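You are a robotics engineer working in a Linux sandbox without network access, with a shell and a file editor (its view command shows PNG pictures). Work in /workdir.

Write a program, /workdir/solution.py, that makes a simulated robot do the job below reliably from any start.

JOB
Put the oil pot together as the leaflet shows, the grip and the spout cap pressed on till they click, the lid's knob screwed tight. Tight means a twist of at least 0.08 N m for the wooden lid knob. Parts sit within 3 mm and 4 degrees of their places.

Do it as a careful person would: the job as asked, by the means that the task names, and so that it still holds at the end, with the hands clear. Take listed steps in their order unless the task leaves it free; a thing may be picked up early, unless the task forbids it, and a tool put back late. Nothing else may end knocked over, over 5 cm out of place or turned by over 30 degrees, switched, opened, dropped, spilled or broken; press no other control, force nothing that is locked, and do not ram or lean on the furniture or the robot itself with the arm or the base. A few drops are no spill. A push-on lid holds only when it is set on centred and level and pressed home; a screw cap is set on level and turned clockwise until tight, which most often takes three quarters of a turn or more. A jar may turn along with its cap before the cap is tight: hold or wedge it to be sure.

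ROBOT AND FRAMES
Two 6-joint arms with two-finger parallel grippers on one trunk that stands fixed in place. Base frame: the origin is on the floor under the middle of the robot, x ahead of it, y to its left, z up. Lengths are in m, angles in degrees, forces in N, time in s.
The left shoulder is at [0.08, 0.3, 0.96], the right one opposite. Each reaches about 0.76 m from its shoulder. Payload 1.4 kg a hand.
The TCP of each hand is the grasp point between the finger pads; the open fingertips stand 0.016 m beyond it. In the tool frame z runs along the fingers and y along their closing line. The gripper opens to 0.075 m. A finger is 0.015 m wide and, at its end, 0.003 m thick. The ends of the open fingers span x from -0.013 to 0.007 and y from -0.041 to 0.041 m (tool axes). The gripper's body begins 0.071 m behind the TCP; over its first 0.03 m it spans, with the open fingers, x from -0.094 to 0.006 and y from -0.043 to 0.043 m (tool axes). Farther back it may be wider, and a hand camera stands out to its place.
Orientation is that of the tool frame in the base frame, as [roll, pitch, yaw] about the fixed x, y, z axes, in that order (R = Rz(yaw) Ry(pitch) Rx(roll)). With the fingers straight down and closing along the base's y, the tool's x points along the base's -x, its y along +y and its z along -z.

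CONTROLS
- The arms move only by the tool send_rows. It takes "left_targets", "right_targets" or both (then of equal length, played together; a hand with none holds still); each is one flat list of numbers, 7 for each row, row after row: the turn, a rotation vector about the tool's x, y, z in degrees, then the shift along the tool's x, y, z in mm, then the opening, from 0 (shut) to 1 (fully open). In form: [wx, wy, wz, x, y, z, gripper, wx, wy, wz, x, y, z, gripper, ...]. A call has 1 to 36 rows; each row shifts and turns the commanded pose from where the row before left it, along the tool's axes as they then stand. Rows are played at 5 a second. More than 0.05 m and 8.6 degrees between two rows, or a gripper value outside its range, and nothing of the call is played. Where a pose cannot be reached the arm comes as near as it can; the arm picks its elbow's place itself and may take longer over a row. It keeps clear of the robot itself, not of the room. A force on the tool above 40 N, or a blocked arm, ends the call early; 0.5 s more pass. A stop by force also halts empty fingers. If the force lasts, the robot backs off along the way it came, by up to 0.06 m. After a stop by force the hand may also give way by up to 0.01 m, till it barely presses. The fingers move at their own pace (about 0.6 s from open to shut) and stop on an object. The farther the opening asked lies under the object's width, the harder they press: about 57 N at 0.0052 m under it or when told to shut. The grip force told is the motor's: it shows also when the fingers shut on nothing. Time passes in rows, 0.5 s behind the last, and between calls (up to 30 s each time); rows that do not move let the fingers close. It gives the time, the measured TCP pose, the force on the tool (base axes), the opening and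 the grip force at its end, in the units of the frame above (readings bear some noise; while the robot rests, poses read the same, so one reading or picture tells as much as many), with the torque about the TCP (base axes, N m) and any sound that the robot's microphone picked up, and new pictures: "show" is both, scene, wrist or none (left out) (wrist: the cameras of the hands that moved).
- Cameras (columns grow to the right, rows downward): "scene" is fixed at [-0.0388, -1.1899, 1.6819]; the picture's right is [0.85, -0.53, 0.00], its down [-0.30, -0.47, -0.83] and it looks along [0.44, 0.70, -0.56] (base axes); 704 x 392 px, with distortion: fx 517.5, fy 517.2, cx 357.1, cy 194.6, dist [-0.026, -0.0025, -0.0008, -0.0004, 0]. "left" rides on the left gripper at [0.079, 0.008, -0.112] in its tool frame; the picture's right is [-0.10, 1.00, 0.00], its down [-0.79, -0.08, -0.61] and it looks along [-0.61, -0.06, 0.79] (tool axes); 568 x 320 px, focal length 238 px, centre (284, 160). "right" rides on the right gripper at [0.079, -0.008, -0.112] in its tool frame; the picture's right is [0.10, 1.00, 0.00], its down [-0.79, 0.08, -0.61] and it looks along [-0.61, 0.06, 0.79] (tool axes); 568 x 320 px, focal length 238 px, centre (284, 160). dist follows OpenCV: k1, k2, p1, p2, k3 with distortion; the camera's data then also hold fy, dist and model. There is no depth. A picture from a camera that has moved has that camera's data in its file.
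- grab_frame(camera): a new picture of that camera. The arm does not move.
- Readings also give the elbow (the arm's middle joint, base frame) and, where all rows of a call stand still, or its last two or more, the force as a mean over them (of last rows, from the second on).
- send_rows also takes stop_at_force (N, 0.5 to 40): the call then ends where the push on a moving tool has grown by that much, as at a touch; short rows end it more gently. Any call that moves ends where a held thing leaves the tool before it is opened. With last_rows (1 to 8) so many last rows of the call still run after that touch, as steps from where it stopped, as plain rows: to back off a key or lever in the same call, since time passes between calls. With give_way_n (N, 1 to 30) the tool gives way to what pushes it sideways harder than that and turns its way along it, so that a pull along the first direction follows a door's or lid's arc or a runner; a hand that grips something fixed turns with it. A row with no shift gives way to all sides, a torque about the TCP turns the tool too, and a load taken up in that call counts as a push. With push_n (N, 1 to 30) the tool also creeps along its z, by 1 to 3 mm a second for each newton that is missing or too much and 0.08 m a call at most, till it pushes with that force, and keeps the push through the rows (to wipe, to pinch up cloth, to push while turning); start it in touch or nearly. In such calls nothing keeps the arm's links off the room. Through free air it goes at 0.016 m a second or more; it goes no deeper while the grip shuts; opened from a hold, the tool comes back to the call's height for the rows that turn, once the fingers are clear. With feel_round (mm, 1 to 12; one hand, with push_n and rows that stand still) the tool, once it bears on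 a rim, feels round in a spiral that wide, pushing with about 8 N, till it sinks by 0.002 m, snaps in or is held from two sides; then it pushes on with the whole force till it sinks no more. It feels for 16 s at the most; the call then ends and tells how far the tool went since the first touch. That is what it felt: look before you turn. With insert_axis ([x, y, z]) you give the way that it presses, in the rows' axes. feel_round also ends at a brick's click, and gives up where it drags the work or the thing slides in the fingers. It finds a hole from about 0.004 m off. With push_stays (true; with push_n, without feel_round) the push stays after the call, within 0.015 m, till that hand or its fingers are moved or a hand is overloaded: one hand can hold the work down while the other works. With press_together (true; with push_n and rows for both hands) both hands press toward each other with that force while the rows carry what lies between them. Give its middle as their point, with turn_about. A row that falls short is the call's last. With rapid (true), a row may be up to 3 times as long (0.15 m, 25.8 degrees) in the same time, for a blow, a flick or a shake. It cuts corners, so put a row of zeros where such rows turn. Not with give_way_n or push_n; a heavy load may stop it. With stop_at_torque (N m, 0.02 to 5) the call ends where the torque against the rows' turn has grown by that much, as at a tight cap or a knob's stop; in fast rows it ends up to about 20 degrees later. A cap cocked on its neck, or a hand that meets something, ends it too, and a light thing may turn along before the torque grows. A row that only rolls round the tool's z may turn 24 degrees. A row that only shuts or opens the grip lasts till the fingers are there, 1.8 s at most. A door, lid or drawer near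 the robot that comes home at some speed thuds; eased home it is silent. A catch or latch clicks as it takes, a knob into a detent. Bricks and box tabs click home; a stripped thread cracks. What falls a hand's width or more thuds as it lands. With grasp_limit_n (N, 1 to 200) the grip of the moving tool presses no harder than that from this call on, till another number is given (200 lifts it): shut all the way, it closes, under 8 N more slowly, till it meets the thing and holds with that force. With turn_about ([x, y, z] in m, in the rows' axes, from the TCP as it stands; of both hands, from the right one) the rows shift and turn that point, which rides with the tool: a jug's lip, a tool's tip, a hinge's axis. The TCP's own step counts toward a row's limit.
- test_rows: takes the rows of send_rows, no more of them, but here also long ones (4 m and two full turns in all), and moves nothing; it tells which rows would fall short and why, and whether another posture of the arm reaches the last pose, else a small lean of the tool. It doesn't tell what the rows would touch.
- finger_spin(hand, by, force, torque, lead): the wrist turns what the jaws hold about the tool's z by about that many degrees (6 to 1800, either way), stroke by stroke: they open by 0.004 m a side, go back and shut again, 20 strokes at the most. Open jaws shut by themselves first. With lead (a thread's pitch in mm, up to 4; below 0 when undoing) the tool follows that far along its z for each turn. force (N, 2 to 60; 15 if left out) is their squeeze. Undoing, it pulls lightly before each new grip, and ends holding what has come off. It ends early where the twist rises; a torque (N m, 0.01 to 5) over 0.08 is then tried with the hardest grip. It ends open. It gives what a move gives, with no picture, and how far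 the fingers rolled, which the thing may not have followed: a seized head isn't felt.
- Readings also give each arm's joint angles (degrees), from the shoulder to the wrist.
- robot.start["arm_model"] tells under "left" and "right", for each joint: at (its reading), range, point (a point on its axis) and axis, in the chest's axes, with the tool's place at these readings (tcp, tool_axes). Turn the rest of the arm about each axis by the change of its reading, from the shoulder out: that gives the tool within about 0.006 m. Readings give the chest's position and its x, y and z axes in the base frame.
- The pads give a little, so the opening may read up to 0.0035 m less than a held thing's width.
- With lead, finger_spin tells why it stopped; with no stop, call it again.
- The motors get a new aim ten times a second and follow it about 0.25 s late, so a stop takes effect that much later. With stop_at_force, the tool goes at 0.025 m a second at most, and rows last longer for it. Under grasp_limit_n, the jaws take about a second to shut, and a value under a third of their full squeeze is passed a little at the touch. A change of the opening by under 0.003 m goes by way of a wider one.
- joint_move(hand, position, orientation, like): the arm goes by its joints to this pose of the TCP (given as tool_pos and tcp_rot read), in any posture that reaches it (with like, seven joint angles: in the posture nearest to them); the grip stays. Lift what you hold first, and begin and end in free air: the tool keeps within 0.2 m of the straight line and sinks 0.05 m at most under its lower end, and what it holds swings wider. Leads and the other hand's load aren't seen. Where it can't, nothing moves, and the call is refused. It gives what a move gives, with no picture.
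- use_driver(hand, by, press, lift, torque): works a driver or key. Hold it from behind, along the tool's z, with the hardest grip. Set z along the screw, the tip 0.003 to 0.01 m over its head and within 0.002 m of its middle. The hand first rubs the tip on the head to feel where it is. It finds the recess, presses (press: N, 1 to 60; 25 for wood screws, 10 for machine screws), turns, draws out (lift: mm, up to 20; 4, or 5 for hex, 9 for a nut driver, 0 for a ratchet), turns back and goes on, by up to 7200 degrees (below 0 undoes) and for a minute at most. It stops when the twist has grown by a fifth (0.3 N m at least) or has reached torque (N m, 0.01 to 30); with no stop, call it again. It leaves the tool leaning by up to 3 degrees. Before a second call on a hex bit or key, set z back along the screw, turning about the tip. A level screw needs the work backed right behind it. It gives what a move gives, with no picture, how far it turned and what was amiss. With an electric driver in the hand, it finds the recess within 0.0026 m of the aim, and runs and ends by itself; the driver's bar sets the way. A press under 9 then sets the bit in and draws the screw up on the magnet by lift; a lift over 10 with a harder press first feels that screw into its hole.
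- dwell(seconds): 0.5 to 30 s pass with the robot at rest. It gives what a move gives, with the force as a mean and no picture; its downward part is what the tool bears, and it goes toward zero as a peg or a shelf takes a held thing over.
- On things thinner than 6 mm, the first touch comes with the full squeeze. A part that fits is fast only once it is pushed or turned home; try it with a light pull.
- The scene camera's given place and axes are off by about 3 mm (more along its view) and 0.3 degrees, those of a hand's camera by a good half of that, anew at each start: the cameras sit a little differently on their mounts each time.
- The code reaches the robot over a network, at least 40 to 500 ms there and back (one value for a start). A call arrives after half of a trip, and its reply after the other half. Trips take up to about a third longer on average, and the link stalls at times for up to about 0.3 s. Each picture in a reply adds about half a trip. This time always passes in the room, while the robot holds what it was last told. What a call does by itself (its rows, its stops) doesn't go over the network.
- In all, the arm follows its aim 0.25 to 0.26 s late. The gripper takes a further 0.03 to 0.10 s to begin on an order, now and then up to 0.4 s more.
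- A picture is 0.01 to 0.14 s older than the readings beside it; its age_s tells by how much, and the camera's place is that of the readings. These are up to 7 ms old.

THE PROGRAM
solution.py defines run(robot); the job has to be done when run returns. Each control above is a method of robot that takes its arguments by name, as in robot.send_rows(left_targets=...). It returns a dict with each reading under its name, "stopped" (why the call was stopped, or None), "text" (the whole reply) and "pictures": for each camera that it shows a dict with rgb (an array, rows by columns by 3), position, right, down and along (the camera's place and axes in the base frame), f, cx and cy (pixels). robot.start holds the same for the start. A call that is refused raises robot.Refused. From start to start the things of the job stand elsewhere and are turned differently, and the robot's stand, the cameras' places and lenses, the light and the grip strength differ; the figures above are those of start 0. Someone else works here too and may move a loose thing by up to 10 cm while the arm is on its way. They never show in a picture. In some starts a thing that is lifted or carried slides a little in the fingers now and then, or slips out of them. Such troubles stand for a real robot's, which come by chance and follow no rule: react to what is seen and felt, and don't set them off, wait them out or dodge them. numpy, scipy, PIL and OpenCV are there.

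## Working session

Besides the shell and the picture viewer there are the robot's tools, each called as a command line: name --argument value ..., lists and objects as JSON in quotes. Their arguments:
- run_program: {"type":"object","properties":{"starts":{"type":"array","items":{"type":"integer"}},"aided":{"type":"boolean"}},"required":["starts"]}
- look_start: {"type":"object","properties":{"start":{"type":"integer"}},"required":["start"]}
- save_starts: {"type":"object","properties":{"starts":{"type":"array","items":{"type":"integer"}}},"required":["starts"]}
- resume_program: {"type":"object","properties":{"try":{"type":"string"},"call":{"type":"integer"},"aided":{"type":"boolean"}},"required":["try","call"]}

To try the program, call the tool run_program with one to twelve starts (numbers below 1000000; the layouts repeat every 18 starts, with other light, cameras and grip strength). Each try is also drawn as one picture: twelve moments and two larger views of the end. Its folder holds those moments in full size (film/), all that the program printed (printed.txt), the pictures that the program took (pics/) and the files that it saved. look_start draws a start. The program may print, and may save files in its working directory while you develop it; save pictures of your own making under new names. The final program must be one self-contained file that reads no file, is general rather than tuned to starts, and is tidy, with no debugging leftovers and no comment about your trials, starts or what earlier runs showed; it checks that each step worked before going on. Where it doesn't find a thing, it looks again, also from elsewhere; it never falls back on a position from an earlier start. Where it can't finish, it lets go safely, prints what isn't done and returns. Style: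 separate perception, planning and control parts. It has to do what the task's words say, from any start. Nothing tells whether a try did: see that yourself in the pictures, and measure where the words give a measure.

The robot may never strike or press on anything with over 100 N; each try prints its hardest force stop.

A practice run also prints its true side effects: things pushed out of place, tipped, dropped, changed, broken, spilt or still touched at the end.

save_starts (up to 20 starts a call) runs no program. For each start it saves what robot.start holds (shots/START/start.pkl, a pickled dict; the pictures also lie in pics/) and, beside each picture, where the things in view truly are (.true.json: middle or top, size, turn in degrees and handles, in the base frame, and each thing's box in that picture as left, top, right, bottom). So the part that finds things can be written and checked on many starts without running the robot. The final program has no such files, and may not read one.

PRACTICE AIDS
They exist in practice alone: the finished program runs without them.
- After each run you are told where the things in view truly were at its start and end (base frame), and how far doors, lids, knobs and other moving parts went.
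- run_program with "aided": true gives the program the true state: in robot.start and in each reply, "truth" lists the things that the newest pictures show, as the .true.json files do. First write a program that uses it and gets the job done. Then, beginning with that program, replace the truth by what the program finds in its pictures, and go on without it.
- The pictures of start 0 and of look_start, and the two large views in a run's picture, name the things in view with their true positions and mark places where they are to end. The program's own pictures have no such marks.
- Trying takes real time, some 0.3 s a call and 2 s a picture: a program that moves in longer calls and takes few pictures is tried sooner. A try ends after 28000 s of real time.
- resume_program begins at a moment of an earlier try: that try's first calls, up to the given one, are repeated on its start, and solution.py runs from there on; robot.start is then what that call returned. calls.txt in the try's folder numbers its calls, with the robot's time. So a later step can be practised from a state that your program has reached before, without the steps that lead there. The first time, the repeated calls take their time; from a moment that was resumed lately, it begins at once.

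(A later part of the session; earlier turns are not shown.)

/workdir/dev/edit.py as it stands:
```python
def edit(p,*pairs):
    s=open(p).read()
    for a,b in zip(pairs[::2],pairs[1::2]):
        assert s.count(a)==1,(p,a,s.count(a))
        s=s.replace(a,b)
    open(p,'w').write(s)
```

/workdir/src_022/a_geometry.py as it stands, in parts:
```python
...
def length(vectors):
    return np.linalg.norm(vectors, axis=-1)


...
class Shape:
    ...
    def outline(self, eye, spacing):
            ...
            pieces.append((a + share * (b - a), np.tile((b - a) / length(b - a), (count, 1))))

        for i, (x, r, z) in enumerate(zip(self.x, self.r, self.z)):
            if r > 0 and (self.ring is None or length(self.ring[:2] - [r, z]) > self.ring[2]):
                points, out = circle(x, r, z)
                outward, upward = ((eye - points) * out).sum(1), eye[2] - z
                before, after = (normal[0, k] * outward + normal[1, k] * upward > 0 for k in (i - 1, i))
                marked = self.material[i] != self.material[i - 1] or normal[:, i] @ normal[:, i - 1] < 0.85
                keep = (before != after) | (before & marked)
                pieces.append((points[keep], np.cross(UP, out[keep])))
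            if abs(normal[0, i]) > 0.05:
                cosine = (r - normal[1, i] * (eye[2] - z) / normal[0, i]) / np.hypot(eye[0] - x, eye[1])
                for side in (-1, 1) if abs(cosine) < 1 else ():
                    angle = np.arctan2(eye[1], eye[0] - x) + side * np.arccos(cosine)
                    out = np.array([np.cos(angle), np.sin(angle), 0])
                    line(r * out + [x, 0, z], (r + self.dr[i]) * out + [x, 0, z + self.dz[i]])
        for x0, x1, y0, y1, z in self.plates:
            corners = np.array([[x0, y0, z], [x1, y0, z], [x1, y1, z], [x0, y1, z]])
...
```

```bash
cd /workdir && cat src/e_scene.py
```

```text
# Tilts (degrees) at which parts rest other than upright: tipped over the board's edge, or lying.
TILTS = {"lid": (9,), "cartridge": (13, 90), "grip": (90,), "cap": (90, 180), "knob": (64, 90, 180), "cup": (60,)}


def resting(name, tilt, heading):
    """The part's pose, over the point under its middle, when it rests leaning toward the heading."""
    axes = rotation(UP * heading) @ rotation([0, tilt, 0])
    middle = axes[:2, 2] * SHAPES[name].height / 2
    return frame(-np.r_[middle, (SHAPES[name].skin() @ axes[2]).min()], axes)


def resting_ways(name, steepest=180):
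    tilts = [tilt for tilt in (0, *TILTS.get(name, ())) if tilt <= steepest]
    return [resting(name, tilt * DEG, heading * DEG) for tilt in tilts
            for heading in range(0, 360, 360 if tilt % 180 == 0 else 60 if tilt < 20 else 15 if name == "grip" else 30)]


class Scene(Estimate):
    """Finds the board and the parts in pictures, and keeps track of them."""

    GATE = 70
    TILE = 0.07

    def __init__(self, chains):
        super().__init__(chains)
        self.board = None
        self.views = []
        self.unsure = {}  # parts whose turn or lie is open, each with the first picture that may settle it
        self.doubts = {}  # how many pictures in a row did not show each part
        self.dropped = {}  # where parts left the fingers
        self.decoys = []  # parts, each with a place where something else was taken for it
        self.mishaps = {hand: [] for hand in HANDS}  # the postures in which something went wrong

    def shape(self, name):
        """The part's shape, without its handle or tab for as long as their direction is unknown."""
        return SHAPES[name].body if name in self.unsure else SHAPES[name]

    def middle(self, name):
        return apply(self.pose(name), UP * SHAPES[name].height / 2)

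    def root(self, name):
        """The hand that carries the part, or the part at the bottom of its stack."""
        return name if self.carrier.get(name) is None else self.root(self.carrier[name])

    def stack(self, name):
        """The part and all that has been put on it."""
        return [name] + [part for rider, carrier in self.carrier.items() if carrier == name for part in self.stack(rider)]

    def held_by(self, hand):
        return next((name for name, carrier in self.carrier.items() if carrier == hand), None)

    def whole(self, name):
        """The shape of the part's stack."""
        return SHAPES[name].carrying([(SHAPES[part], foot_on_pot(part) - foot_on_pot(name)) for part in self.stack(name)[1:]])

    def add_view(self, camera, picture):
        last_cast = next((view.cast for view in reversed(self.views) if view.camera == camera), 0.0)
        self.views.append(View(camera, picture, self.readings, last_cast))
        return self.views[-1]

    def setting(self, view):
        """The arms and the backdrop, each with its pose in the camera."""
        pieces = []
        for hand, reading in view.readings.items():
            tool, joints = self.locate(hand, view.readings)[0], self.chains[hand].forward(reading.joints)[2]
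            pieces += [apply(tool, piece) for piece in hand_pieces(reading.opening) + [CAMERA + cube(0.022)]]
            pieces += [np.vstack([a + cube(0.03), b + cube(0.03)]) for a, b in zip(joints[:4], joints[1:])]
        room = inverse(self.locate_camera(view)[0])
        return [(Hull(pieces), room), (Backdrop(self.board), room)]

    def around(self, view, name, setting):
        """All that may hide the part or show behind it."""
        return setting + [(self.shape(part), self.in_view(view, part)[0]) for part in self.local if part != name]

    def apart(self, view, name, setting):
        """The same without the part's own stack."""
        return setting + [(self.shape(part), self.in_view(view, part)[0]) for part in self.local
                          if part not in self.stack(name)]

    def find_board(self):
        """Takes the board's lowest and highest x and y from the green in all pictures."""
        cell, first = 0.005, np.array([0.15, -0.9])
        green = np.zeros((130, 360), np.uint8)
        for view in self.views:
            camera = inverse(self.locate_camera(view)[0])
            cells = np.moveaxis(np.indices(green.shape), 0, -1) * cell + first
            pixels = view.project(apply(camera, np.dstack([cells, np.full(green.shape, BOARD_TOP)])))
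            colours = view.colours(pixels)
            green |= view.shows(pixels) & is_green(colours) & (hue(colours) < -0.17)
        green = cv2.morphologyEx(green, cv2.MORPH_OPEN, np.ones((7, 7), np.uint8))
        _, labels, sizes, _ = cv2.connectedComponentsWithStats(green)
        cells = np.argwhere((labels > 0) & (sizes[labels, cv2.CC_STAT_AREA] > 300))
        if len(cells):
            self.board = np.array([cells.min(0), cells.max(0)]) * cell + first

    def over_board(self, point, margin=0.0):
        return bool(np.all((point[:2] > self.board[0] + margin) & (point[:2] < self.board[1] - margin)))

    def floor(self, point):
        """The point of the worktop under this one; along the board's edge, halfway down to the counter."""
        on_board = (self.over_board(point, 0.015) + self.over_board(point, -0.005)) / 2
        return np.r_[point[:2], COUNTER_TOP + on_board * (BOARD_TOP - COUNTER_TOP)]

    def worktop(self, name):
        """The lowest and highest x and y at which the part may rest."""
        return self.board + [[-0.035, -0.12], [0.05 - SHAPES[name].radius, 0.14]]

    def set_down(self, name, pose, level=20.0):
        """Starts the pose of a part that rests on the worktop afresh."""
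        if tilt_of(pose) > 30 * DEG:
            deviation = spread(level, 3, 2, 12)
        elif tilt_of(pose) < DEG and self.over_board(pose[:3, 3], 0.03 if name == "lid" else 0.015):
            deviation = spread(level, 0.2, 0.1, 3)
        else:
            deviation = spread(level, 4, 6, 3)
        self.place(name, None, pose, adjoint(frame(axes=pose[:3, :3].T)) * deviation)

    def slacken(self, name, scale=1.0):
        """Allows for the held part having slid between the pads or, if it is held off its middle, swung there."""
        in_tool = np.r_[np.array([1.5, 0.3, 1.5]) * MM, np.array([0.4, 2.5 if name in LOOSE else 0.5, 0.4]) * DEG]
        self.loosen(name, adjoint(inverse(self.local[name])) * in_tool * scale)

    def stir(self):
        """Allows for the loose parts on the pot having shifted within their play."""
        for name in LOOSE:
            if self.root(name) == "pot":
                self.relax(name, frame(SEATS[name].foot), [0.7, 0.7, 0, 0, 0, 1], spread(0.9, 0.25, 0.15, name == "strainer"))
        if self.root("knob") == "pot":
            self.relax("knob", frame(SEATS["knob"].foot), [0, 0, 1, 0.5, 0.5, 1], spread(0.3, 0.4, 0.5, 0))

    def pick_up(self, name, hand, hold):
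        self.place(name, hand, hold, spread(0.4, 0.4, 0.3, 0.3))
        self.slacken(name)
        for record in (self.dropped, self.unsure, self.doubts):
            record.pop(name, None)

    def leave_on_pot(self, name):
        """Takes a part that is let go to have settled in its seat."""
        yaw = yaw_of(inverse(self.pose(SEATS[name].carrier)) @ self.pose(name)) * (name == "strainer")
        self.stir()
        self.place(name, SEATS[name].carrier, upright(SEATS[name].foot, yaw), spread(1.5, 1.5, 1.5, name == "strainer"))
        self.loosen("pot", spread(2, 0, 0, 1.5))

    def leave_on_board(self, name):
        """Takes a part that is let go to have settled on the board."""
        pose = self.pose(name)
        if tilt_of(pose) < 30 * DEG:
            self.set_down(name, upright(np.r_[pose[:2, 3], BOARD_TOP], yaw_of(pose)), 4)
        else:
            self.set_down(name, pose, 8)
            self.unsure[name], self.dropped[name] = len(self.views), pose

    def leave_shifted(self, name, handle_pose):
        """Takes a part to have slid along with its handle."""
        before = self.pose(HANDLES[name])
        shift, turn = (handle_pose - before)[:3, 3] * [1, 1, 0], yaw_of(handle_pose @ inverse(before))
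        pose = shifted(turned(self.pose(name), before[:3, 3], turn), shift)
        self.local[name] = inverse(self.pose(self.carrier[name])) @ pose
        self.stir()
        self.loosen("pot", spread(1.5, 0, 0, 1.5))

    def lose(self, name):
        self.dropped[name] = self.pose(name)
        self.forget(name)

    def doubt(self, name):
        """Has the part looked at closely before it is handled again."""
        self.doubts[name] = 2
        if self.carrier[name] is None:
            self.unsure.setdefault(name, len(self.views))

    def disbelieve(self, name):
        """Has a part that could not be made out sought afresh."""
        self.doubts[name] = 2
        if name not in self.carrier.values():
            self.decoys.append((name, self.pose(name)[:2, 3]))
            self.forget(name)
            self.unsure.pop(name, None)

    def fit(self, view, name, setting, farthest):
        """Fits the part to the picture near where it is believed to be."""
        pose, twists = self.in_view(view, name)
        middle = apply(pose, UP * SHAPES[name].height / 2)
        if middle[2] < 0.04 or (view.camera in HANDS and length(middle) > 0.55):
            return None
        covariance = twists @ self.covariance @ twists.T
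        doubt = np.sqrt(np.trace(covariance[:3, :3]) + np.trace(covariance[3:5, 3:5]) * SHAPES[name].extent ** 2)
        reach = int(np.clip(3 + 3 * doubt * view.focal[0] / middle[2], 4, farthest))
        return fit_shape(view, self.shape(name), pose, 4 * covariance + np.diag(spread(1, 1, 0.5, 0.5) ** 2),
                         self.around(view, name, setting), reach, sure=self.carrier[name] in HANDS)

    def confirm(self, view, name, setting, farthest=36):
        """True if the picture shows the part where it should be, False if it plainly does not, else None."""
        fit = self.fit(view, name, setting, farthest)
        if fit is None:
            return None
        coloured, in_sight = colour_share(view, self.shape(name), fit.pose, self.around(view, name, setting))
        enough = fit.count >= (8 if self.carrier[name] in HANDS else 12)
        matches = fit.share > 0.5 and enough and (coloured > 0.6 or in_sight < 0.15)
        if matches and self.fuse(view, name, fit, self.GATE):
            return True
        plain = fit.sought >= 18 and in_sight > 0.35
        return False if plain and (matches or fit.share < 0.4 or coloured < 0.4) else None

    def sightings(self, view, name, setting, region, ways):
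        """The likeliest resting poses of the part within the region (lowest and highest x and y), best first."""
        shape, camera, others = self.whole(name).body, setting[0][1], self.apart(view, name, setting)
        lattice = view.lattice(4)
        depth = cast_all(others, view.rays(lattice.reshape(-1, 2)))[0].reshape(lattice.shape[:2])

        def is_free(pixels):
            cell = np.clip(pixels, 0, view.size - 1).astype(int) // 4
            return view.shows(pixels) & (depth[cell[..., 1], cell[..., 0]] >= Backdrop.DEPTH)

        found = []
        for x, y in itertools.product(*(np.arange(low + self.TILE / 2, high + self.TILE / 2, self.TILE)
                                        for low, high in region.T)):
            spot = np.array([x, y, BOARD_TOP])
            seen = apply(camera, spot)
            if seen[2] < 0.08 or np.abs(view.project(seen) / view.size - 0.5).max() > 0.75:
                continue
            if view.camera in HANDS and length(seen) > 0.6:
                continue
            count = int(self.TILE / max(1.7 * seen[2] / view.focal[0], 1.5 * MM)) + 1
            steps = ((np.arange(count) + 0.5) / count - 0.5) * self.TILE
            shifts = np.array(list(itertools.product(steps, steps, [0.0])))
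            shifts = shifts[((spot + shifts)[:, :2] < region[1] + self.TILE / count).all(1)]
            for way in ways:
                scores = score_shifts(view, shape, camera @ shifted(way, spot), shifts @ camera[:3, :3].T, is_free)
                pose = shifted(way, spot + shifts[scores.argmax()])
                if scores.max() > 0.3 and all(length(pose[:2, 3] - place) > 0.025 for part, place in self.decoys if part == name):
                    found.append((scores.max(), pose))
        checked = []
        for _, pose in sorted(found, key=lambda item: -item[0])[:6]:
            loose = adjoint(frame(axes=pose[:3, :3].T)) * spread(10, 3, 3, 8)
            fit = fit_shape(view, shape, camera @ pose, loose @ loose.T, others, 4)
            if fit is not None and fit.count >= 12:
                coloured, in_sight = colour_share(view, shape, fit.pose, others)
                if in_sight > 0.5 and not (name == "strainer" and self.is_lid(view, fit.pose, others)):
                    checked.append((fit.share * coloured - 0.05 * (tilt_of(pose) > DEG), pose))
        return sorted(checked, key=lambda item: -item[0])

    @staticmethod
    def is_lid(view, pose, others):
        """Whether a disc that was taken for the strainer has the lid's red rim."""
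        fit = fit_shape(view, SHAPES["lid"], pose @ frame(UP * 15 * MM), np.diag(spread(5, 5, 5, 1) ** 2), others, 4)
        return fit is not None and fit.share > 0.45

    def search(self, view, name, region, steepest=15, least_score=0.55):
        """Looks for the part on the worktop, tilted by up to so many degrees. Tells whether it was found."""
        if view.camera not in HANDS and name in ("lid", "strainer"):
            return False  # from afar they look alike
        setting = self.setting(view)
        sightings = self.sightings(view, name, setting, region, resting_ways(name, steepest))
        if not sightings or sightings[0][0] < max(least_score, 0.68 * (view.camera not in HANDS)):
            return False
        self.set_down(name, sightings[0][1])
        self.unsure[name], self.doubts[name] = self.views.index(view), 0
        for part in SHAPES:
            if self.root(part) == name and self.is_tracked(part):
                self.confirm(view, part, setting, 5)
        return True

    def search_missing(self, view, steepest, least_score):
        for name in SHAPES:
            if name not in self.local and (steepest < 30 or max(TILTS.get(name, [0])) > 30):
                self.search(view, name, self.worktop(name), steepest, least_score)

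    def is_over_seat(self, name, pose):
        return name in SEATS and length(pose[:2, 3] - apply(self.pose("pot"), foot_on_pot(name))[:2]) < 0.06

    def search_seat(self, view, name):
        """Looks whether a part that was dropped over the pot has fallen into its seat."""
        if name not in self.dropped or not self.is_over_seat(name, self.dropped[name]):
            return False
        setting = self.setting(view)
        for share in (0, 0.2, 0.4):
            self.place(name, SEATS[name].carrier, frame(SEATS[name].foot + UP * share * SEATS[name].depth), spread(6, 6, 8, 8))
            if self.confirm(view, name, setting):
                self.doubts[name] = 0
                return True
        self.forget(name)
        return False

    def recent_views(self, name, count=7):
        """The pictures since the part was found that show it largest."""
        sizes, farthest = [], 0.27 if name in ("cap", "knob") else np.inf  # from afar these look alike however they lie
        for view in self.views[self.unsure[name]:]:
            middle = apply(self.in_view(view, name)[0], UP * SHAPES[name].height / 2)
            if middle[2] > 0.05 and length(middle) < farthest and view.shows(view.project(middle)):
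                sizes.append((view.focal[0] / length(middle), view))
        return [view for _, view in sorted(sizes, key=lambda item: -item[0])[:count]]

    def find_turn(self, name, views):
        """Finds which way the pot's handle or the strainer's tab points. Tells whether that is plain."""
        turns = (np.arange(-30, 30, 0.75) if self.carrier[name] else np.arange(0, 360, 3)) * DEG
        scores = np.zeros(len(turns))
        shape = self.whole(name)
        for view in views:
            pose, others = self.in_view(view, name)[0], self.apart(view, name, self.setting(view))
            for i, turn in enumerate(turns):
                edges = visible_edges(view, shape, pose @ upright((0, 0, 0), turn), others, shape.radius + 4 * MM)
                edges = select(edges, view.shows(edges.pixels))
                if len(edges.points):
                    offsets, strength = edge_candidates(view, shape, edges, 2)
                    strength = (strength * (1 - 0.1 * offsets ** 2)).max(1)
                    scores[i] += np.where(is_telling(edges), strength - 0.2, 0.6 * (strength - 0.25)).sum()
        best = scores.argmax()
        rival = scores[np.abs(wrapped(turns - turns[best])) > 12 * DEG].max()
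        plain = is_plain(scores[best], max(rival, 2), *((1.3, 5) if self.carrier[name] else (1.6, 7)))
        self.turn(name, turns[best] * plain)
        return plain

    def find_lie(self, name, views):
        """Finds how a round part stands or lies. Tells whether that is plain."""
        views = [(view, self.setting(view)) for view in views[:3]]
        if not views:
            return False
        spot, trials = self.floor(self.middle(name)), []
        for way in resting_ways(name):
            trial = copy.copy(self)
            trial.mean, trial.covariance, trial.local = self.mean.copy(), self.covariance.copy(), dict(self.local)
            trial.set_down(name, shifted(way, spot), 6)
            for view, setting in views:
                trial.confirm(view, name, setting, 12)
            fits = [fit for fit in (trial.fit(view, name, setting, 2) for view, setting in views) if fit]
            met, sought = sum(fit.count for fit in fits), sum(fit.sought for fit in fits)
            trials.append((2 * met - sought, met / (sought + 5), trial))
            if trials[0][1] > 0.85 and name not in self.dropped:
                break
        score, share, best = max(trials, key=lambda item: item[0])
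        self.mean, self.covariance, self.local = best.mean, best.covariance, best.local
        rivals = [item[0] for item in trials if tilt_of(inverse(best.pose(name)) @ item[2].pose(name)) > 25 * DEG]
        return share > 0.55 and is_plain(score, max(rivals, default=0), 1.06, 8)

    def make_sure(self, name):
        """Tries to settle the turn or the lie of a part that was found. Tells whether it is settled."""
        find = self.find_turn if len(SHAPES[name].plates) else self.find_lie
        if name in self.unsure and find(name, self.recent_views(name)):
            del self.unsure[name]
        return name not in self.unsure

    def is_tracked(self, name):
        """Whether the part's place is known, and enough of it shows there to be fitted."""
        if name not in self.local or (name == "strainer" and name in self.carrier.values()):
            return False
        return not (self.carrier[name] in self.unsure and SEATS[name].foot[0])

    def study(self, view):
        """Checks each known part against the picture, and seeks nearby those that have left their places.

        Gives the verdict on each part.
        """
        setting = self.setting(view)
        verdicts = {name: self.confirm(view, name, setting) for name in SHAPES if self.is_tracked(name)}
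        for name in list(verdicts):
            if self.carrier[name] in HANDS and verdicts[name] is False and view.camera in HANDS:
                self.slacken(name, 4)
                verdicts[name] = self.confirm(view, name, setting)
            elif not self.carrier[name] and self.stack_verdict(name, verdicts) is False and tilt_of(self.pose(name)) < 30 * DEG:
                nearby = self.pose(name)[:2, 3] + np.array([[-0.14], [0.14]])
                verdicts[name] = self.search(view, name, np.clip(nearby, *self.worktop(name)))
        for name in verdicts:
            verdict = self.stack_verdict(name, verdicts)
            if verdict is not None and (verdict or view.camera in HANDS):
                self.doubts[name] = 0 if verdict else self.doubts.get(name, 0) + 1
        return verdicts

    def stack_verdict(self, name, verdicts):
        """The verdict on the part's stack as a whole."""
        stack = [verdicts.get(part) for part in self.stack(name)]
        return True if True in stack else False if False in stack else None

    def is_missing(self, name):
        """Whether the part was never found or was lost, or pictures have repeatedly failed to show it."""
        return name not in self.local or (self.carrier[name] not in HANDS and self.doubts.get(name, 0) > 1)

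    def misfit(self, name):
        """The shift and turn (pot's axes) by which the part is off its place."""
        return pose_to_step(inverse(self.pose("pot") @ frame(foot_on_pot(name))) @ self.pose(name))

    def offset(self, name):
        """How far the strainer is turned, or another part shifted, from its place, as a share of what the job allows."""
        misfit = self.misfit(name)
        return abs(misfit[5]) / ALLOWED_TURN if name == "strainer" else length(misfit[:2]) / ALLOWED_SHIFT


def is_plain(score, rival, ratio, lead):
    return score > max(ratio * rival, rival + lead)
```

```bash
cd /workdir && cat src/f_planning.py; cat dev/all.sh dev/edit.py mk.sh
```

```text
# ======================================================================================
# Planning
# ======================================================================================

CRUISE = BOARD_TOP + 0.115  # over all that stands on the board
LIFT = 0.05
RELEASE = 2 * MM
TIGHT_PLAY = 2.5 * MM
RUN_UP = 8 * MM
TAB_LEAD = 1 * DEG  # screwing the knob on drags the strainer the other way

# How each part is pinched: the points (mm, with the fingers closing along y) where the lowest corner of the
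# fingertips may go, the width between the pads, the play to leave a side when closing in, and the best lean.
Pinch = namedtuple("Pinch", "points width play lean")
PINCHES = {name: Pinch(np.array(points) * MM, width * MM, play * MM, lean * DEG) for name, points, width, play, lean in (
    ("grip", [(0, 0, 36)], 27.8, 8, 15), ("cap", [(0, 0, 5)], 21.8, 8, 15),
    ("cup", [(0, 51, 62), (0, -51, 62)], 1.5, 8, 15), ("cartridge", [(1, 0, 30)], 55.8, 8, 20),
    ("strainer", [(-72, 0, 11), (68, 0, 11)], 22.4, 8, 15), ("lid", [(0, 0, 17)], 23.4, 8, 15),
    ("knob", [(0, 0, 8)], 33.8, 8, 20))}

Carry = namedtuple("Carry", "cost hand pick")  # pick: the tool's pose in the part's axes


def tool_axes(heading, lean):
    """Fingers pointing down and leaning toward the heading, with a level closing line."""
    return rotation(UP * heading) @ rotation([0, -lean, 0]) @ np.diag([-1.0, 1, -1])


def outlook(chain, inward, reach, height):
    """A tool pose high over the worktop, turned from straight ahead toward the robot's middle."""
    heading = -np.sign(chain.base[1]) * inward
    return frame(chain.base + rotation(UP * heading) @ [reach, 0, height], tool_axes(heading, 8 * DEG))


def rest_pose(chain):
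    return outlook(chain, -20 * DEG, 0.24, 0.08)


def survey_poses(scene, hand):
    middle = 0.47 if scene.board is None else scene.board[:, 0].mean()
    reach = np.clip(middle - 0.14, 0.26, 0.36)
    return [outlook(scene.chains[hand], turn * DEG, reach + more, 0.07) for turn, more in ((-20, 0), (10, 0), (40, 0.03))]


@functools.lru_cache(maxsize=None)
def grasps(name):
    """The ways to hold the part, each with its lean and the tool poses (part's axes) that are alike to the part."""
    ways = []
    leans = np.arange(-150, 155, 5) if max(TILTS.get(name, [0])) > 30 else np.arange(0, 65, 5)
    for lean, (side, point) in itertools.product(leans * DEG, enumerate(PINCHES[name].points)):
        axes = tool_axes(0, lean)
        tool = frame(point + UP * max(((PAD - TIP_CORNERS) @ axes[2]).max(), 5 * MM) - axes @ PAD, axes)
        spins = [(90, -90)[side]] if name == "strainer" else range(0, 360, 12)
        ways.append((lean, [upright((0, 0, 0), spin * DEG) @ tool for spin in spins]))
    return ways


@functools.lru_cache(maxsize=None)
def hand_cloud(opening_mm):
    """Points all over the hand in tool axes, and the extra room that each needs."""
    points, room = [CAMERA + [[6 * MM, 0, -8 * MM]]], [[0.036]]
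    for number, piece in enumerate(hand_pieces(opening_mm * MM)):
        box, spacing = piece.reshape(2, 2, 2, 3), (4 if number < 4 else 12) * MM
        for axis in range(3):
            count = int(length(np.diff(box, axis=axis)).max() / spacing) + 2
            box = np.linspace(box.take(0, axis), box.take(1, axis), count, axis=axis)
        shell = np.ones(box.shape[:3], bool)
        shell[1:-1, 1:-1, 1:-1] = False
        points.append(box[shell])
        room.append(np.full(shell.sum(), 0.0 if number < 4 else 4 * MM))
    return np.vstack(points), np.concatenate(room)


class Space:
    """The room that one hand has, with the parts and the other arm as they now stand."""

    def __init__(self, scene, hand, without=(), other_arm=True):
        self.scene, self.hand, self.chain = scene, hand, scene.chains[hand]
        self.parts = [(SHAPES[name], inverse(scene.pose(name)), name in scene.unsure) for name in scene.local
                      if name not in without and scene.root(name) != hand]
        self.load = [apply(inverse(scene.pose(hand)) @ scene.pose(name), SHAPES[name].skin())
                     for name in scene.local if name not in without and scene.root(name) == hand]
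        self.other = None
        if other_arm:
            reading = scene.readings[other_hand(hand)]
            body = apply(scene.pose(other_hand(hand)), np.vstack([hand_cloud(75)[0][::3], CAMERA + cube(0.022)]))
            self.other = cKDTree(np.vstack([body, self.links(scene.chains[other_hand(hand)], reading.joints)]))

    @staticmethod
    def links(chain, joints):
        points = chain.forward(joints)[2]
        return (np.linspace(points[2:4], points[3:5], 6).reshape(-1, 1, 3) + cube(0.03)).reshape(-1, 3)

    def gap(self, tool, opening, load=(), floor=True):
        """The least distance from the hand, and what it holds, to anything else."""
        points, room = hand_cloud(round(opening / MM))
        points = apply(tool, np.vstack([points, *self.load, *load]))
        room = np.r_[room, np.zeros(len(points) - len(room))]
        x, height = points[:, 0], points[:, 2] - BOARD_TOP
        distance = np.minimum(height + (0 if floor else 0.02) * (room == 0), np.maximum(x - 0.15, height - 0.11))
        if self.scene.board is not None:  # behind the board stand the leaflet and kitchen things
            distance = np.minimum(distance, 0.85 * (self.scene.board[1, 0] + 0.03 + 0.55 * height - x))
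        for shape, to_part, unsure in self.parts:
            local = apply(to_part, points)
            outside = np.max([length(local[:, :2]) - shape.extent, local[:, 2] - shape.height, -local[:, 2]], 0)
            near = outside < 0.04
            if near.any():
                distance[near] = np.minimum(distance[near], outside[near] if unsure else shape.distance(local[near]))
        gap = (distance - room).min()
        if self.other is not None:
            own = np.vstack([points[::5], self.links(self.chain, self.chain.solve(tool))])
            gap = min(gap, self.other.query(own, distance_upper_bound=0.08)[0].min() - 0.03)
        return min(gap, 0.04)

    def strain(self, tool, margin=3 * DEG):
        """The cost of the arm's posture at this pose; infinite out of reach."""
        joints = self.scene.joints_for(self.hand, tool)
        room = self.chain.room(joints)
        if room < margin:
            return np.inf
        stretch = (max(55 * DEG - joints[2], 0) / (15 * DEG)) ** 2
        wrist = 0.4 * (joints[5] / (90 * DEG)) ** 2 + 0.4 * ((joints[4] - np.pi / 2) / (60 * DEG)) ** 2
        shunned = sum(1.5 * np.exp(-(length(joints - mishap) / (20 * DEG)) ** 2) for mishap in self.scene.mishaps[self.hand])
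        return 3 * DEG / room + stretch + wrist + shunned

    def is_clear(self, path, opening, margin):
        """Whether the tool poses keep the margin, or near their two ends as much of it as these have."""
        ends = [(pose, self.gap(pose, opening)) for pose in (path[0], path[-1])]
        for pose in path[1:-1]:
            needed = min(gap - 1.5 * MM + 0.25 * max(length((pose - end)[:3, 3]) - 0.02, 0) for end, gap in ends)
            if self.gap(pose, opening) < min(margin, needed):
                return False
        return True

    def route(self, goal, opening):
        """Tool poses that lead clear of things from where the hand is to the goal, or None."""
        if np.isinf(self.strain(goal, 0.3 * DEG)):
            return None
        start = self.scene.pose(self.hand)
        first, last = self.chain.solve(start), self.chain.solve(goal)
        back = np.array([0, -DEG, 0, 0, 0, 0])
        lifts = sorted(itertools.product((0, 5, 10, 16, 24), repeat=2), key=sum)
        detours = [[first + a * back, last + b * back] for a, b in lifts]
        drawn_in = [np.r_[joints[0], np.radians([-15, 105, 55, 90, 0])] for joints in (first, last)]
        detours += [[first + a * back, *drawn_in, last + b * back] for a, b in lifts[::3]]
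        for margin, detour in itertools.product((0.018, 0.008), detours):
            path, corners = [start], [first] + detour + [last]
            for a, b in zip(corners, corners[1:]):
                count = int(np.ceil(np.abs((b - a) * [1, 1, 0.7, 0.5, 0.5, 0.4]).max() / (2.5 * DEG)))
                path += [self.chain.forward(joints)[0] for joints in np.linspace(a, b, count + 1)[1:]]
            path = path[:max(len(path) - 1, 1)] + [goal]
            if self.is_clear(path, opening, margin):
                return path[1:]
        return None

    def viewpoints(self, target, distance, opening, preference):
        """Tool poses from which the hand's camera has the target clear of the fingers, best first."""
        sight = np.array([-np.sin(19 * DEG), 0, np.cos(19 * DEG)])
        choices = []
        for turn, lean, stretch in itertools.product(range(-90, 91, 15), range(0, 56, 9), (1.0, 1.2, 1.45)):
            heading = self.chain.bearing(target) + turn * DEG
            axes = tool_axes(heading, lean * DEG)
            tool = frame(target - axes @ (CAMERA + sight * distance * stretch), axes)
            choices.append((self.strain(tool) + 2 * (stretch - 1) + preference(heading, lean * DEG), tool))
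        choices = sorted((item for item in choices if np.isfinite(item[0])), key=lambda item: item[0])
        return (tool for _, tool in choices if self.gap(tool, opening) > 0.022)


class Stop:
    """A pose in which a part is taken up or put down, reached straight from above."""

    def __init__(self, scene, name, pose, rise, play, holds=None):
        self.pose, self.rise, self.opening = pose, rise, PINCHES[name].width + 2 * play
        self.margin = (1 if holds else 4) * DEG
        self.spaces = {hand: Space(scene, hand, [name], other_arm=False) for hand in HANDS}
        holds = holds or {(hand, number): tools for hand in HANDS for number, (_, tools) in enumerate(grasps(name))}
        self.choices = {key: sorted((self.strain(key[0], pose @ tool), i, tool) for i, tool in enumerate(tools))
                        for key, tools in holds.items()}
        self.best = functools.lru_cache(maxsize=None)(self.choose)

    def strain(self, hand, tool):
        if tool[2, 2] > -0.24 or abs(tool[2, 1]) > 0.25 or tool[2, 0] > 0.6:
            return np.inf
        strain = self.spaces[hand].strain(raised(tool, self.rise), self.margin)
        if np.isfinite(strain):
            strain = max(strain, self.spaces[hand].strain(tool, self.margin))
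        return strain + 15 * tool[2, 1] ** 2

    def least(self, key):
        return self.choices[key][0][0]

    def choose(self, key):
        """The cost and tool pose (part's axes) of the best among the alike poses for this hand and grasp."""
        best = np.inf, None
        for strain, _, tool in self.choices[key]:
            if strain >= best[0]:
                break
            gap = min(self.spaces[key[0]].gap(raised(self.pose @ tool, height), self.opening, floor=False)
                      for height in (0, 0.015, 0.035))
            cost = strain + 3 * max(1 - gap / 0.012, 0) ** 2
            if gap > 0.4 * MM * self.margin / DEG and cost < best[0]:
                best = cost, tool
        return best


def carry_bounds(name, start, end):
    """For each hand and grasp the least that a carry can cost, and the share of its lean in that; lowest first."""
    leans = [(lean - PINCHES[name].lean) ** 2 / (25 * DEG) ** 2 for lean, _ in grasps(name)]
    return sorted((leans[key[1]] + start.least(key) + end.least(key), leans[key[1]], key) for key in start.choices)


def plan_carry(name, start, end):
    """The best hand and grasp to take the part from one stop to another."""
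    best = Carry(np.inf, None, None)
    for bound, leaning, key in carry_bounds(name, start, end):
        if bound >= best.cost:
            break
        taking, pick = start.best(key)
        if leaning + taking + end.best(key)[0] < best.cost:
            best = Carry(leaning + taking + end.best(key)[0], key[0], pick)
    return best


def free_places(scene, name, lying):
    """Poses on the board in which the part can stand, or else lie, clear of the others."""
    shape, margin = SHAPES[name], min(SHAPES[name].radius + 0.03, 0.06)
    others = [(SHAPES[part], inverse(scene.pose(part))) for part in scene.local if part != name]
    headings = np.arange(0, 360, 30 if name == "strainer" or lying else 360) * DEG
    for x, y, heading in itertools.product(scene.board[0, 0] + margin + np.array([0, 0.06]),
                                           np.arange(scene.board[0, 1] + margin, scene.board[1, 1] - margin, 0.06), headings):
        pose = shifted(resting(name, 100 * DEG * lying, heading), (x, y, BOARD_TOP))
        if all(other.distance(apply(to_other @ pose, shape.skin())).min() > 0.03 for other, to_other in others):
            yield pose


def plan_relay(scene, name, start, holds=None):
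    """A carry to a place on the board from which, gripped anew, the part can go on to its seat; and that place."""
    end = seat_stop(scene, name)
    best = np.inf, Carry(np.inf, None, None), None
    for lying in (False, True)[:1 + (90 in TILTS.get(name, ()))]:
        options = []
        for pose in free_places(scene, name, lying):
            onward = Stop(scene, name, pose, LIFT, PINCHES[name].play)
            place = Stop(scene, name, pose, LIFT, RELEASE, holds) if holds else onward
            options.append((carry_bounds(name, start or place, place)[0][0] + carry_bounds(name, onward, end)[0][0], place, onward))
        for bound, place, onward in sorted(options, key=lambda item: item[0])[:25]:
            if bound >= best[0]:
                break
            first = plan_carry(name, start or place, place)
            cost = first.cost + plan_carry(name, onward, end).cost + length(place.pose[:3, 3] - scene.middle(name))
            if cost < best[0]:
                best = cost, first, place.pose
        if best[2] is not None:
            break
    return best[1:]


def seat_pose(scene, name):
    """Where the part goes: between the middles of the pot and of the part under it, if it has play there."""
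    pot, foot = scene.pose("pot"), apply(scene.pose(SEATS[name].carrier), SEATS[name].foot)
    if name in ("strainer", "lid"):
        foot = foot + np.clip(apply(pot, foot_on_pot(name)) - foot, -MM, MM)
    return frame(foot, pot[:3, :3] @ rotation(UP * TAB_LEAD * (name == "strainer")))


def seat_stop(scene, name, holds=None):
    """The part's place on the pot. The fingers that hold the cartridge may not fit all the way down."""
    pose, short = seat_pose(scene, name), 0.02 if name == "cartridge" else 0.0
    rise = max(SEATS[name].depth + 0.014, CRUISE - pose[2, 3])
    return Stop(scene, name, raised(pose, short), rise - short, RELEASE, holds)


def taking_stop(scene, name, play):
    pose = scene.pose(name)
    rise = max(LIFT, CRUISE - apply(pose, PINCHES[name].points[0])[2])
    if scene.carrier[name]:
        rise = max(SEATS[name].depth + 0.014 - scene.misfit(name)[2], 0.03)
    return Stop(scene, name, pose, rise, play)


def holding(scene, name):
    """The hold that a hand now has on the part, in the form that stops take."""
    spins = [0] if name == "strainer" else range(0, 360, 6)
    return {(scene.carrier[name], 0): [upright((0, 0, 0), spin * DEG) @ inverse(scene.local[name]) for spin in spins]}


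def plan_taking(scene, name):
    """Where and how to take the part: so that it can go straight to its seat, or else by way of the board."""
    for play in (PINCHES[name].play, TIGHT_PLAY):
        start = taking_stop(scene, name, play)
        carry = plan_carry(name, start, seat_stop(scene, name))
        carry = carry if carry.hand else plan_relay(scene, name, start)[0]
        if carry.hand:
            break
    return start, carry


def plan_aside(scene, name):
    """The nearest place on the board where the held part can be set down, or None."""
    lying = tilt_of(scene.pose(name)) > 45 * DEG
    for pose in sorted(free_places(scene, name, lying), key=lambda pose: length(pose[:3, 3] - scene.middle(name))):
        stop = Stop(scene, name, pose, LIFT, RELEASE, holding(scene, name))
        if plan_carry(name, stop, stop).hand:
            return pose
    return None


def plan_straightening(scene, name):
    """Where (pot's axes) to take the part's handle so that the part sits in the middle of its place."""
    pose = inverse(scene.pose("pot")) @ scene.pose(HANDLES[name])
    turn = TAB_LEAD - yaw_of(pose) if name == "strainer" else 0.0
    return frame(UP * pose[2, 3], rotation(UP * turn) @ pose[:3, :3])


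def plan_push(scene, way):
    """The hand, and its pose in the strainer's axes, with one fingertip set to push the tab that way along x."""
    pose, straight = scene.pose("strainer"), seat_pose(scene, "strainer")
    _, half_width, end, _, height = SHAPES["strainer"].plates[0]
    cloud = hand_cloud(round(FULL_OPENING / MM))[0]
    best = Carry(np.inf, None, None)
    for hand, side in itertools.product(HANDS, (-1, 1)):
        before, after = (Space(scene, hand, without, other_arm=False) for without in ([], ["strainer"]))
        tip = cloud[(cloud[:, 2] > -0.01) & (cloud[:, 1] * side > 0)]
        for turn, lean, roll in itertools.product(range(-60, 61, 10), range(10, 61, 10), range(-40, 41, 10)):
            heading = before.chain.bearing(pose[:3, 3]) + turn * DEG
            axes = pose[:3, :3].T @ tool_axes(heading, lean * DEG) @ rotation(UP * roll * DEG)
            points = tip @ axes.T
            cut = points[np.abs(points[:, 2] - points[:, 2].min() - 7 * MM) < 2.5 * MM]
            touch = frame([-way * half_width, end + 8 * MM, height] - cut[(way * cut[:, 0]).argmax()], axes)
            start = pose @ shifted(touch, [-way * RUN_UP, 0, 0])
            cost = max(before.strain(tool) for tool in (raised(start, 0.025), start, straight @ touch))
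            if cost < best.cost:
                gap = min(after.gap(straight @ touch, FULL_OPENING),
                          *(before.gap(raised(start, rise * MM), FULL_OPENING) for rise in (0, 6, 12, 18)))
                cost += 3 * max(1 - gap / RUN_UP, 0) ** 2 if gap > 3 * MM else np.inf
                best = min(best, Carry(cost, hand, touch), key=lambda carry: carry.cost)
    return best[1:]


def plan_strokes(scene):
    """The hand, its pose from the knob's foot in the middle of a stroke, and the stroke's angle."""
    foot = seat_pose(scene, "knob")[:3, 3]
    step, opening = 6 * DEG, PINCHES["knob"].width + 2 * PINCHES["knob"].play
    best = np.inf, None, None, None
    for hand, (lean, tools) in itertools.product(HANDS, grasps("knob")):
        if not 0 <= lean < 60 * DEG:
            continue
        space = Space(scene, hand, ["knob"], other_arm=False)
        poses = [upright(foot, space.chain.bearing(foot) + k * step) @ tools[0] for k in range(-12, 13)]
        strains = [space.strain(pose, 5 * DEG) if np.isfinite(space.strain(raised(pose, 0.035), DEG))
                   and space.gap(pose, opening) > 0.008 else np.inf for pose in poses]
        for half in range(3, 11):
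            for middle in range(half, len(poses) - half):
                cost = (lean / (25 * DEG)) ** 2 + 3 * (8 / half) ** 2 + max(strains[middle - half:middle + half + 1])
                if cost < best[0]:
                    best = cost, hand, shifted(poses[middle], -foot), 2 * half * step
    return best[1:]


#!/bin/bash
# all.sh SRC PATTERN STOP runs...
export OMP_NUM_THREADS=1 SRC=$1 NOSAVE=1; P=$2; S=$3; shift 3
printf '%s\n' "$@" | xargs -P2 -I{} sh -c "python /workdir/dev/per.py {} $S 2>&1 | grep '$P'" | sort
def edit(p,*pairs):
    s=open(p).read()
    for a,b in zip(pairs[::2],pairs[1::2]):
        assert s.count(a)==1,(p,a,s.count(a))
        s=s.replace(a,b)
    open(p,'w').write(s)
#!/bin/sh
cd /workdir; cat src/[a-z]_*.py > solution.py; for f in "$@"; do cat dev/$f.py >> solution.py; done; python -m py_compile solution.py
```

```bash
cd /workdir && rm -rf src_pre && cp -r src src_pre && python - <<'E'
import sys; sys.path.insert(0,'dev')
from edit import edit
edit('src/a_geometry.py',"""                keep = (before != after) | (before & marked)
""","""                glancing = r + self.dr[i] == 0 and upward < 0.45 * length(eye[:2])  # such a top may mirror the light
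                keep = (before != after) & ~(after & glancing) | (before & marked)
""")
E
cat src/c_vision.py; ls runs | tr '\n' ' '
```

```text
# ======================================================================================
# Perception: pictures and edge fitting
# ======================================================================================

# log(red / green) of each material; shadows hardly change it.
HUE = np.array([-0.32, 1.1, 0.42, 0.06, 0.02, 0.0, 0.0, 0.08])

Edges = namedtuple("Edges", "points pixels normals sides ring scale")
Fit = namedtuple("Fit", "pose information gradient share count sought")


def hue(colours):
    return np.log((colours[..., 0] + 6) / (colours[..., 1] + 6))


def yellowness(colours):
    return np.log((colours[..., 1] + 6) / (colours[..., 2] + 6))


def lightness(colours):
    return np.log(colours.mean(-1) + 10)


def is_green(colours):
    red, yellow = hue(colours), yellowness(colours)
    return (red < -0.08) & (yellow > 0.05) & (yellow - red > 0.34)


def is_glaring(colours):
    return colours.min(-1) > 240


def colour_cast(rgb, otherwise):
    """How much redder and less blue than in white light the picture shows the green board, if it shows it."""
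    colours = cv2.resize(rgb, None, fx=0.25, fy=0.25, interpolation=cv2.INTER_AREA).astype(float)
    green = colours[is_green(colours) & (colours.max(-1) < 245)]
    return np.median(hue(green) + yellowness(green)) / 2 + 0.012 if len(green) > 150 else otherwise


class View:
    """One picture, freed of its colour cast, with its lens and the readings that go with it."""

    def __init__(self, camera, picture, readings, last_cast):
        self.camera, self.readings = camera, readings
        rgb = np.ascontiguousarray(picture["rgb"], np.uint8)
        self.cast = colour_cast(rgb, last_cast)
        unclipped = np.clip((255.0 - rgb.min(-1, keepdims=True)) / 40, 0, 1)
        self.rgb = np.clip(rgb * np.exp(self.cast * unclipped * [-1, 0, 1]), 0, 255).round().astype(np.uint8)
        self.size = np.array(self.rgb.shape[1::-1])
        self.focal = np.array([picture["f"], picture.get("fy", picture["f"])])
        self.centre = np.array([picture["cx"], picture["cy"]]) - 0.5
        self.distortion = picture.get("dist")
        axes = np.column_stack([picture["right"], picture["down"], picture["along"]])
        self.told_pose = step_to_pose(pose_to_step(frame(picture["position"], axes)))

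    def project(self, points):
        """Pixels of points given in the camera's axes."""
        xy = points[..., :2] / np.maximum(points[..., 2:], 0.005)
        if self.distortion is not None:
            k1, k2, p1, p2, k3 = self.distortion
            xy = np.clip(xy, -1.8, 1.8)
            x, y, r2 = xy[..., 0], xy[..., 1], (xy ** 2).sum(-1)
            bounded = np.minimum(r2, 3.0)
            gain = 1 + bounded * (k1 + bounded * (k2 + bounded * k3))
            xy = np.stack([x * gain + 2 * p1 * x * y + p2 * (r2 + 2 * x * x),
                           y * gain + 2 * p2 * x * y + p1 * (r2 + 2 * y * y)], -1)
        return xy * self.focal + self.centre

    def rays(self, pixels):
        """Directions, in the camera's axes, of these pixels."""
        rays = np.c_[(pixels - self.centre) / self.focal, np.ones(len(pixels))]
        for _ in range(4):
            rays[:, :2] += (pixels - self.project(rays)) / self.focal
        return rays

    def lattice(self, spacing):
        """Pixels spread evenly over the picture, as rows by columns by 2."""
        return np.stack(np.meshgrid(*(np.arange(0, size, spacing) + (spacing - 1) / 2 for size in self.size)), -1)

    def shows(self, pixels):
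        return ((pixels > 2) & (pixels < self.size - 3)).all(-1)

    def colours(self, pixels):
        """Colours at a two-dimensional array of pixels."""
        colours = cv2.remap(self.rgb, pixels.astype(np.float32), None, cv2.INTER_LINEAR, borderMode=cv2.BORDER_REPLICATE)
        return colours.astype(np.float32)


def cast_all(placed, rays):
    """Depth and material of the nearest of the (shape, pose in the camera) along each ray."""
    hits = [shape.cast(inverse(pose)[:3, 3], rays @ pose[:3, :3]) for shape, pose in placed]
    depth, material = (np.array(column) for column in zip(*hits))
    return depth.min(0), material[depth.argmin(0), np.arange(len(rays))]


def visible_edges(view, shape, pose, others, beyond=0.0):
    """The edges that the shape shows at this pose in the camera, with the materials on their two sides."""
    pixel = max(pose[2, 3], 0.08) / view.focal[0]
    outline = shape.outline(inverse(pose)[:3, 3], 2.5 * pixel)
    points, tangents, ring = (column[length(outline[0][:, :2]) >= beyond] for column in outline)
    seen, tangents = apply(pose, points), tangents @ pose[:3, :3].T
    across = np.cross(tangents, seen)
    across /= length(across)[:, None]
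    depth, material = cast_all([(shape, pose)] + others, np.vstack([seen - 1e-4 * across, seen + 1e-4 * across]))
    buried = ((1 - depth.reshape(2, -1)) * length(seen)).min(0)
    keep = (buried < np.where(ring, 3, 0.5) * MM) & (seen[:, 2] > 0.04)
    pixels = view.project(seen)
    along = view.project(seen + 1e-4 * tangents) - pixels
    sideways = (view.project(seen + 1e-4 * across) - pixels) / 1e-4
    normals = along[:, ::-1] * [1, -1] / (length(along)[:, None] + 1e-12)
    scale = (normals * sideways).sum(1)
    edges = Edges(points, pixels, normals * np.sign(scale)[:, None], material.reshape(2, -1).T, ring, np.abs(scale))
    return select(edges, keep)


def select(edges, keep):
    return Edges(*(column[keep] for column in edges))


def expected_steps(edges):
    """Signs of the steps in hue and in lightness across each edge, 0 where they are not known."""
    change = HUE[edges.sides[:, 1]] - HUE[edges.sides[:, 0]]
    hole = edges.sides == HOLE
    darker = hole | (edges.sides == BLACK) & (edges.sides[:, ::-1] == CREAM)
    return np.sign(change) * (np.abs(change) > 0.2) * ~(edges.ring | hole.any(1)), 1.0 * darker[:, 0] - darker[:, 1]


def is_telling(edges):
    hue_sign, light_sign = expected_steps(edges)
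    return (hue_sign != 0) | (light_sign != 0) | edges.ring


def edge_strength(edges, before, middle, after):
    """From 0 to 1, how well the colours across each edge (edges by trials by 3) match what it should show."""
    hue_sign, light_sign = (sign[:, None] for sign in expected_steps(edges))
    hue_before, hue_after = hue(before), hue(after)
    light_step = lightness(after) - lightness(before)
    warm = HUE[edges.sides].max(1)[:, None]
    warm_seen = np.maximum(hue_before, hue_after)
    by_hue = np.clip(hue_sign * (hue_after - hue_before) / (0.14 + 0.22 * warm) - 0.3, 0, 1)
    by_hue *= np.where(warm > 0.2, warm_seen > 0.1 * warm, np.abs(warm_seen) < 0.28)
    by_light = np.clip(light_sign * light_step / 0.4 - 0.3, 0, 1)
    by_shade = np.clip(np.abs(light_step) / 0.25 - 0.25, 0, 0.7)
    redder = (hue(middle) - warm_seen) * (0.5 + middle[..., 1] / 150)  # glare makes the ring pale
    by_ring = np.clip(redder / 0.06 - 0.2, 0, 1) * (hue(middle) > -0.06)
    return np.where(edges.ring[:, None], by_ring, np.where(hue_sign, by_hue, np.where(light_sign, by_light, by_shade)))


def edge_candidates(view, shape, edges, reach):
    """Offsets (px) along each edge's normal at which the picture has such an edge, and their strengths."""
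    pad = 10
    offsets = np.arange(-2 * reach - pad, 2 * reach + pad + 1) / 2
    across = edges.pixels[:, None] + offsets[:, None] * edges.normals[:, None]
    along = (edges.normals[:, ::-1] * [1, -1])[:, None]
    colours = sum(view.colours(across + k * along) for k in (-1, 0, 1)) / 3
    slopes = gaussian_filter1d(colours, 1.3, axis=1, order=1)
    colours = gaussian_filter1d(colours, 0.7, axis=1)
    rows, columns = np.arange(len(across))[:, None], np.arange(pad - 1, len(offsets) - pad + 1)
    response = length(slopes)[:, columns]
    half = np.zeros((len(across), 1), int)
    if edges.ring.any():
        half[edges.ring, 0] = np.clip(np.round(edges.scale[edges.ring] * shape.ring[2]), 2, 5)
        redder = slopes[..., 0] - slopes[..., 1]
        both = np.sqrt(np.maximum(redder[rows, columns - half], 0) * np.maximum(-redder[rows, columns + half], 0))
        response = np.where(edges.ring[:, None], both, response)
    left, middle, right = response[:, :-2], response[:, 1:-1], response[:, 2:]
    peak = (middle > left) & (middle >= right)
    columns = columns[1:-1]
    strength = edge_strength(edges, colours[rows, columns - half - 3], colours[:, columns], colours[rows, columns + half + 3])
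    return offsets[columns] + peak * 0.25 * (right - left) / np.maximum(2 * middle - left - right, 1e-6), strength * peak


def pose_jacobian(view, pose, edges):
    """How each edge moves along its normal (px) with a shift and turn of the part in its own axes."""
    seen = apply(pose, edges.points)
    slope = np.stack([((view.project(seen + 1e-5 * axis) - edges.pixels) * edges.normals).sum(1)
                      for axis in pose[:3, :3].T], 1) / 1e-5
    return np.hstack([slope, np.cross(edges.points, slope)])


def best_shift(edges, telling, strength, reach):
    """Each edge's offset (px) under the shift of the whole outline that meets most candidates."""
    grid = np.array(list(itertools.product(np.arange(-reach, reach + 1), repeat=2)))
    grid = grid[length(grid) <= reach]
    blurred = gaussian_filter1d(maximum_filter1d(strength[telling], 5, axis=1), 1.5, axis=1)
    index = np.round(2 * (edges.normals[telling] @ grid.T + reach)).astype(int)
    score = np.take_along_axis(blurred, index, 1).sum(0) * (1 - 0.15 * length(grid) / reach)
    return edges.normals @ grid[score.argmax()]


def fit_shape(view, shape, guess, covariance, others, reach, sure=False):
    """Fits the shape's pose in the camera to the picture, starting within reach (px) of the guess.

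    Where the part is sure to be there, mere changes of shade will do if it shows few edges of colour.
    """
    prior = np.zeros((7, 7))
    prior[:6, :6], prior[6, 6] = np.linalg.inv(covariance), 1 / 0.2 ** 2  # the last is the outline's bleed, px
    pose = guess
    for stage, widths in enumerate(((3.0, 2.5, 2.0, 1.5), (1.5, 1.1, 0.8), (0.8, 0.7, 0.7))):
        edges = visible_edges(view, shape, pose, others)
        edges = select(edges, view.shows(edges.pixels))
        telling = is_telling(edges)
        telling |= sure and telling.sum() < 0.2 * len(telling)
        if telling.sum() < 8:
            return None
        offsets, strength = edge_candidates(view, shape, edges, reach + 3 if stage == 0 else 5)
        jacobian = np.c_[pose_jacobian(view, pose, edges), expected_steps(edges)[0]]
        to_guess = np.r_[pose_to_step(inverse(pose) @ guess), 0]
        expected = best_shift(edges, telling, strength[:, 6:-6], reach) if stage == 0 else np.zeros(len(telling))
        trust = np.where(edges.ring, 2.0, np.where(telling, 1.0, 0.5 * (stage > 0))) / 0.7 ** 2
        for width in widths:
            liking = strength * np.exp(-0.5 * ((offsets - expected[:, None]) / width) ** 2)
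            found = offsets[np.arange(len(offsets)), liking.argmax(1)]
            weighted = jacobian.T * liking.max(1) * trust / max(1.0, width ** 2)
            information, gradient = weighted @ jacobian, weighted @ found
            step = np.linalg.solve(information + prior, gradient + prior @ to_guess)
            expected = jacobian @ step
        pose = pose @ step_to_pose(step[:6])
    met = telling & (liking.max(1) > 0.25)
    glare = is_glaring(view.colours(edges.pixels[:, None] + edges.normals[:, None] * [[-2], [2]])).any(1)
    sought = np.where(edges.ring & glare & ~met, 0.3, telling).sum()
    gradient = gradient - information[:, :6] @ step[:6]
    bleed = information[:6, 6] / (information[6, 6] + prior[6, 6])
    return Fit(pose, information[:6, :6] - np.outer(bleed, information[6, :6]), gradient[:6] - bleed * gradient[6],
               met.sum() / sought, met.sum(), sought)


def face_spots(shape, pose, others):
    """Points (camera's axes) spread over what the shape shows of itself, and their materials."""
    skin = apply(pose, shape.skin(12))
    flat = skin[:, :2] / np.maximum(skin[:, 2:], 0.02)
    shares = np.array(list(itertools.product(np.linspace(0.16, 0.84, 6), repeat=2)))
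    rays = np.c_[flat.min(0) + shares * np.ptp(flat, axis=0), np.ones(len(shares))]
    depth, material = cast_all([(shape, pose)], rays)
    keep = depth < (cast_all(others, rays)[0] if others else np.inf)
    return rays[keep] * depth[keep, None], material[keep]


def looks_like(materials, colours):
    """Whether the colours (spots by trials by 3) may be those of the spots' materials."""
    red, yellow = hue(colours), yellowness(colours)
    grey, bright = np.abs(red - 0.05) < 0.22, colours.mean(-1)
    pink = (red > 0.13) & (yellow < 0.3 * red) & (bright > 100)
    tests = np.stack([red < -0.17, (red > 0.4) & (red > 1.3 * yellow) | pink,
                      (red > 0.16) & (red < 0.8) & (yellow > 0.6 * red),
                      grey & (bright > 45), grey & (yellow < 0.28), grey & (bright < 85), red > -0.17])
    return tests[materials, np.arange(len(materials))]


def colour_share(view, shape, pose, others):
    """The share of the shape's face that has its colours, and the share that is in sight."""
    spots, materials = face_spots(shape, pose, others)
    pixels = view.project(spots)
    shown = view.shows(pixels)
    if not shown.any():
        return 0.0, 0.0
    matches = looks_like(materials, view.colours(pixels[:, None]))[shown]
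    return matches.mean(), shown.sum() / len(face_spots(shape, pose, [])[0])


def score_shifts(view, shape, pose, shifts, is_free):
    """How well the picture shows the shape at each of many small shifts (camera's axes) of its pose."""
    scores = np.zeros(len(shifts))
    spots, materials = face_spots(shape, pose, [])
    if len(spots) < 8:
        return scores
    pixels = view.project(spots[:, None] + shifts)
    free = is_free(pixels)
    coloured = (looks_like(materials, view.colours(pixels)) & free).sum(0) / np.maximum(free.sum(0), 1)
    likely = (free.mean(0) > 0.55) & (coloured > 0.65)
    if not likely.any():
        return scores
    edges = visible_edges(view, shape, pose, [])
    telling = np.flatnonzero(is_telling(edges))
    if len(telling) < 8:
        return scores
    edges = select(edges, telling[::1 + len(telling) // 50])
    pixels = view.project(apply(pose, edges.points)[:, None] + shifts[likely])
    free, normals = is_free(pixels), edges.normals[:, None] * np.where(edges.ring, 1.3, 0.8)[:, None, None]
    before, after = view.colours(pixels - 3 * normals), view.colours(pixels + 3 * normals)
    strength = np.max([edge_strength(edges, before, view.colours(pixels + k * normals), after) for k in (-1, 0, 1)], 0)
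    scores[likely] = coloured[likely] * (strength * free).sum(0) / (0.8 * free.sum(0) + 0.2 * len(free))
    return scores


002_start0 003_start4 004_start2 004_start5 005_start4 006_start4 007_start1 007_start3 007_start7 008_start1 009_start1 009_start11 009_start4 010_start1 011_start1 012_start1 013_start1 014_start1 015_start1 017_start0 017_start10 017_start11 017_start3 018_start10 018_start11 018_start13 018_start14 018_start16 018_start17 018_start2 018_start3 018_start4 018_start5 018_start6 018_start7 022_start100 022_start105 022_start107 022_start108 022_start109 022_start120 022_start132 022_start135 022_start147 022_start152 022_start5 022_start6 
```

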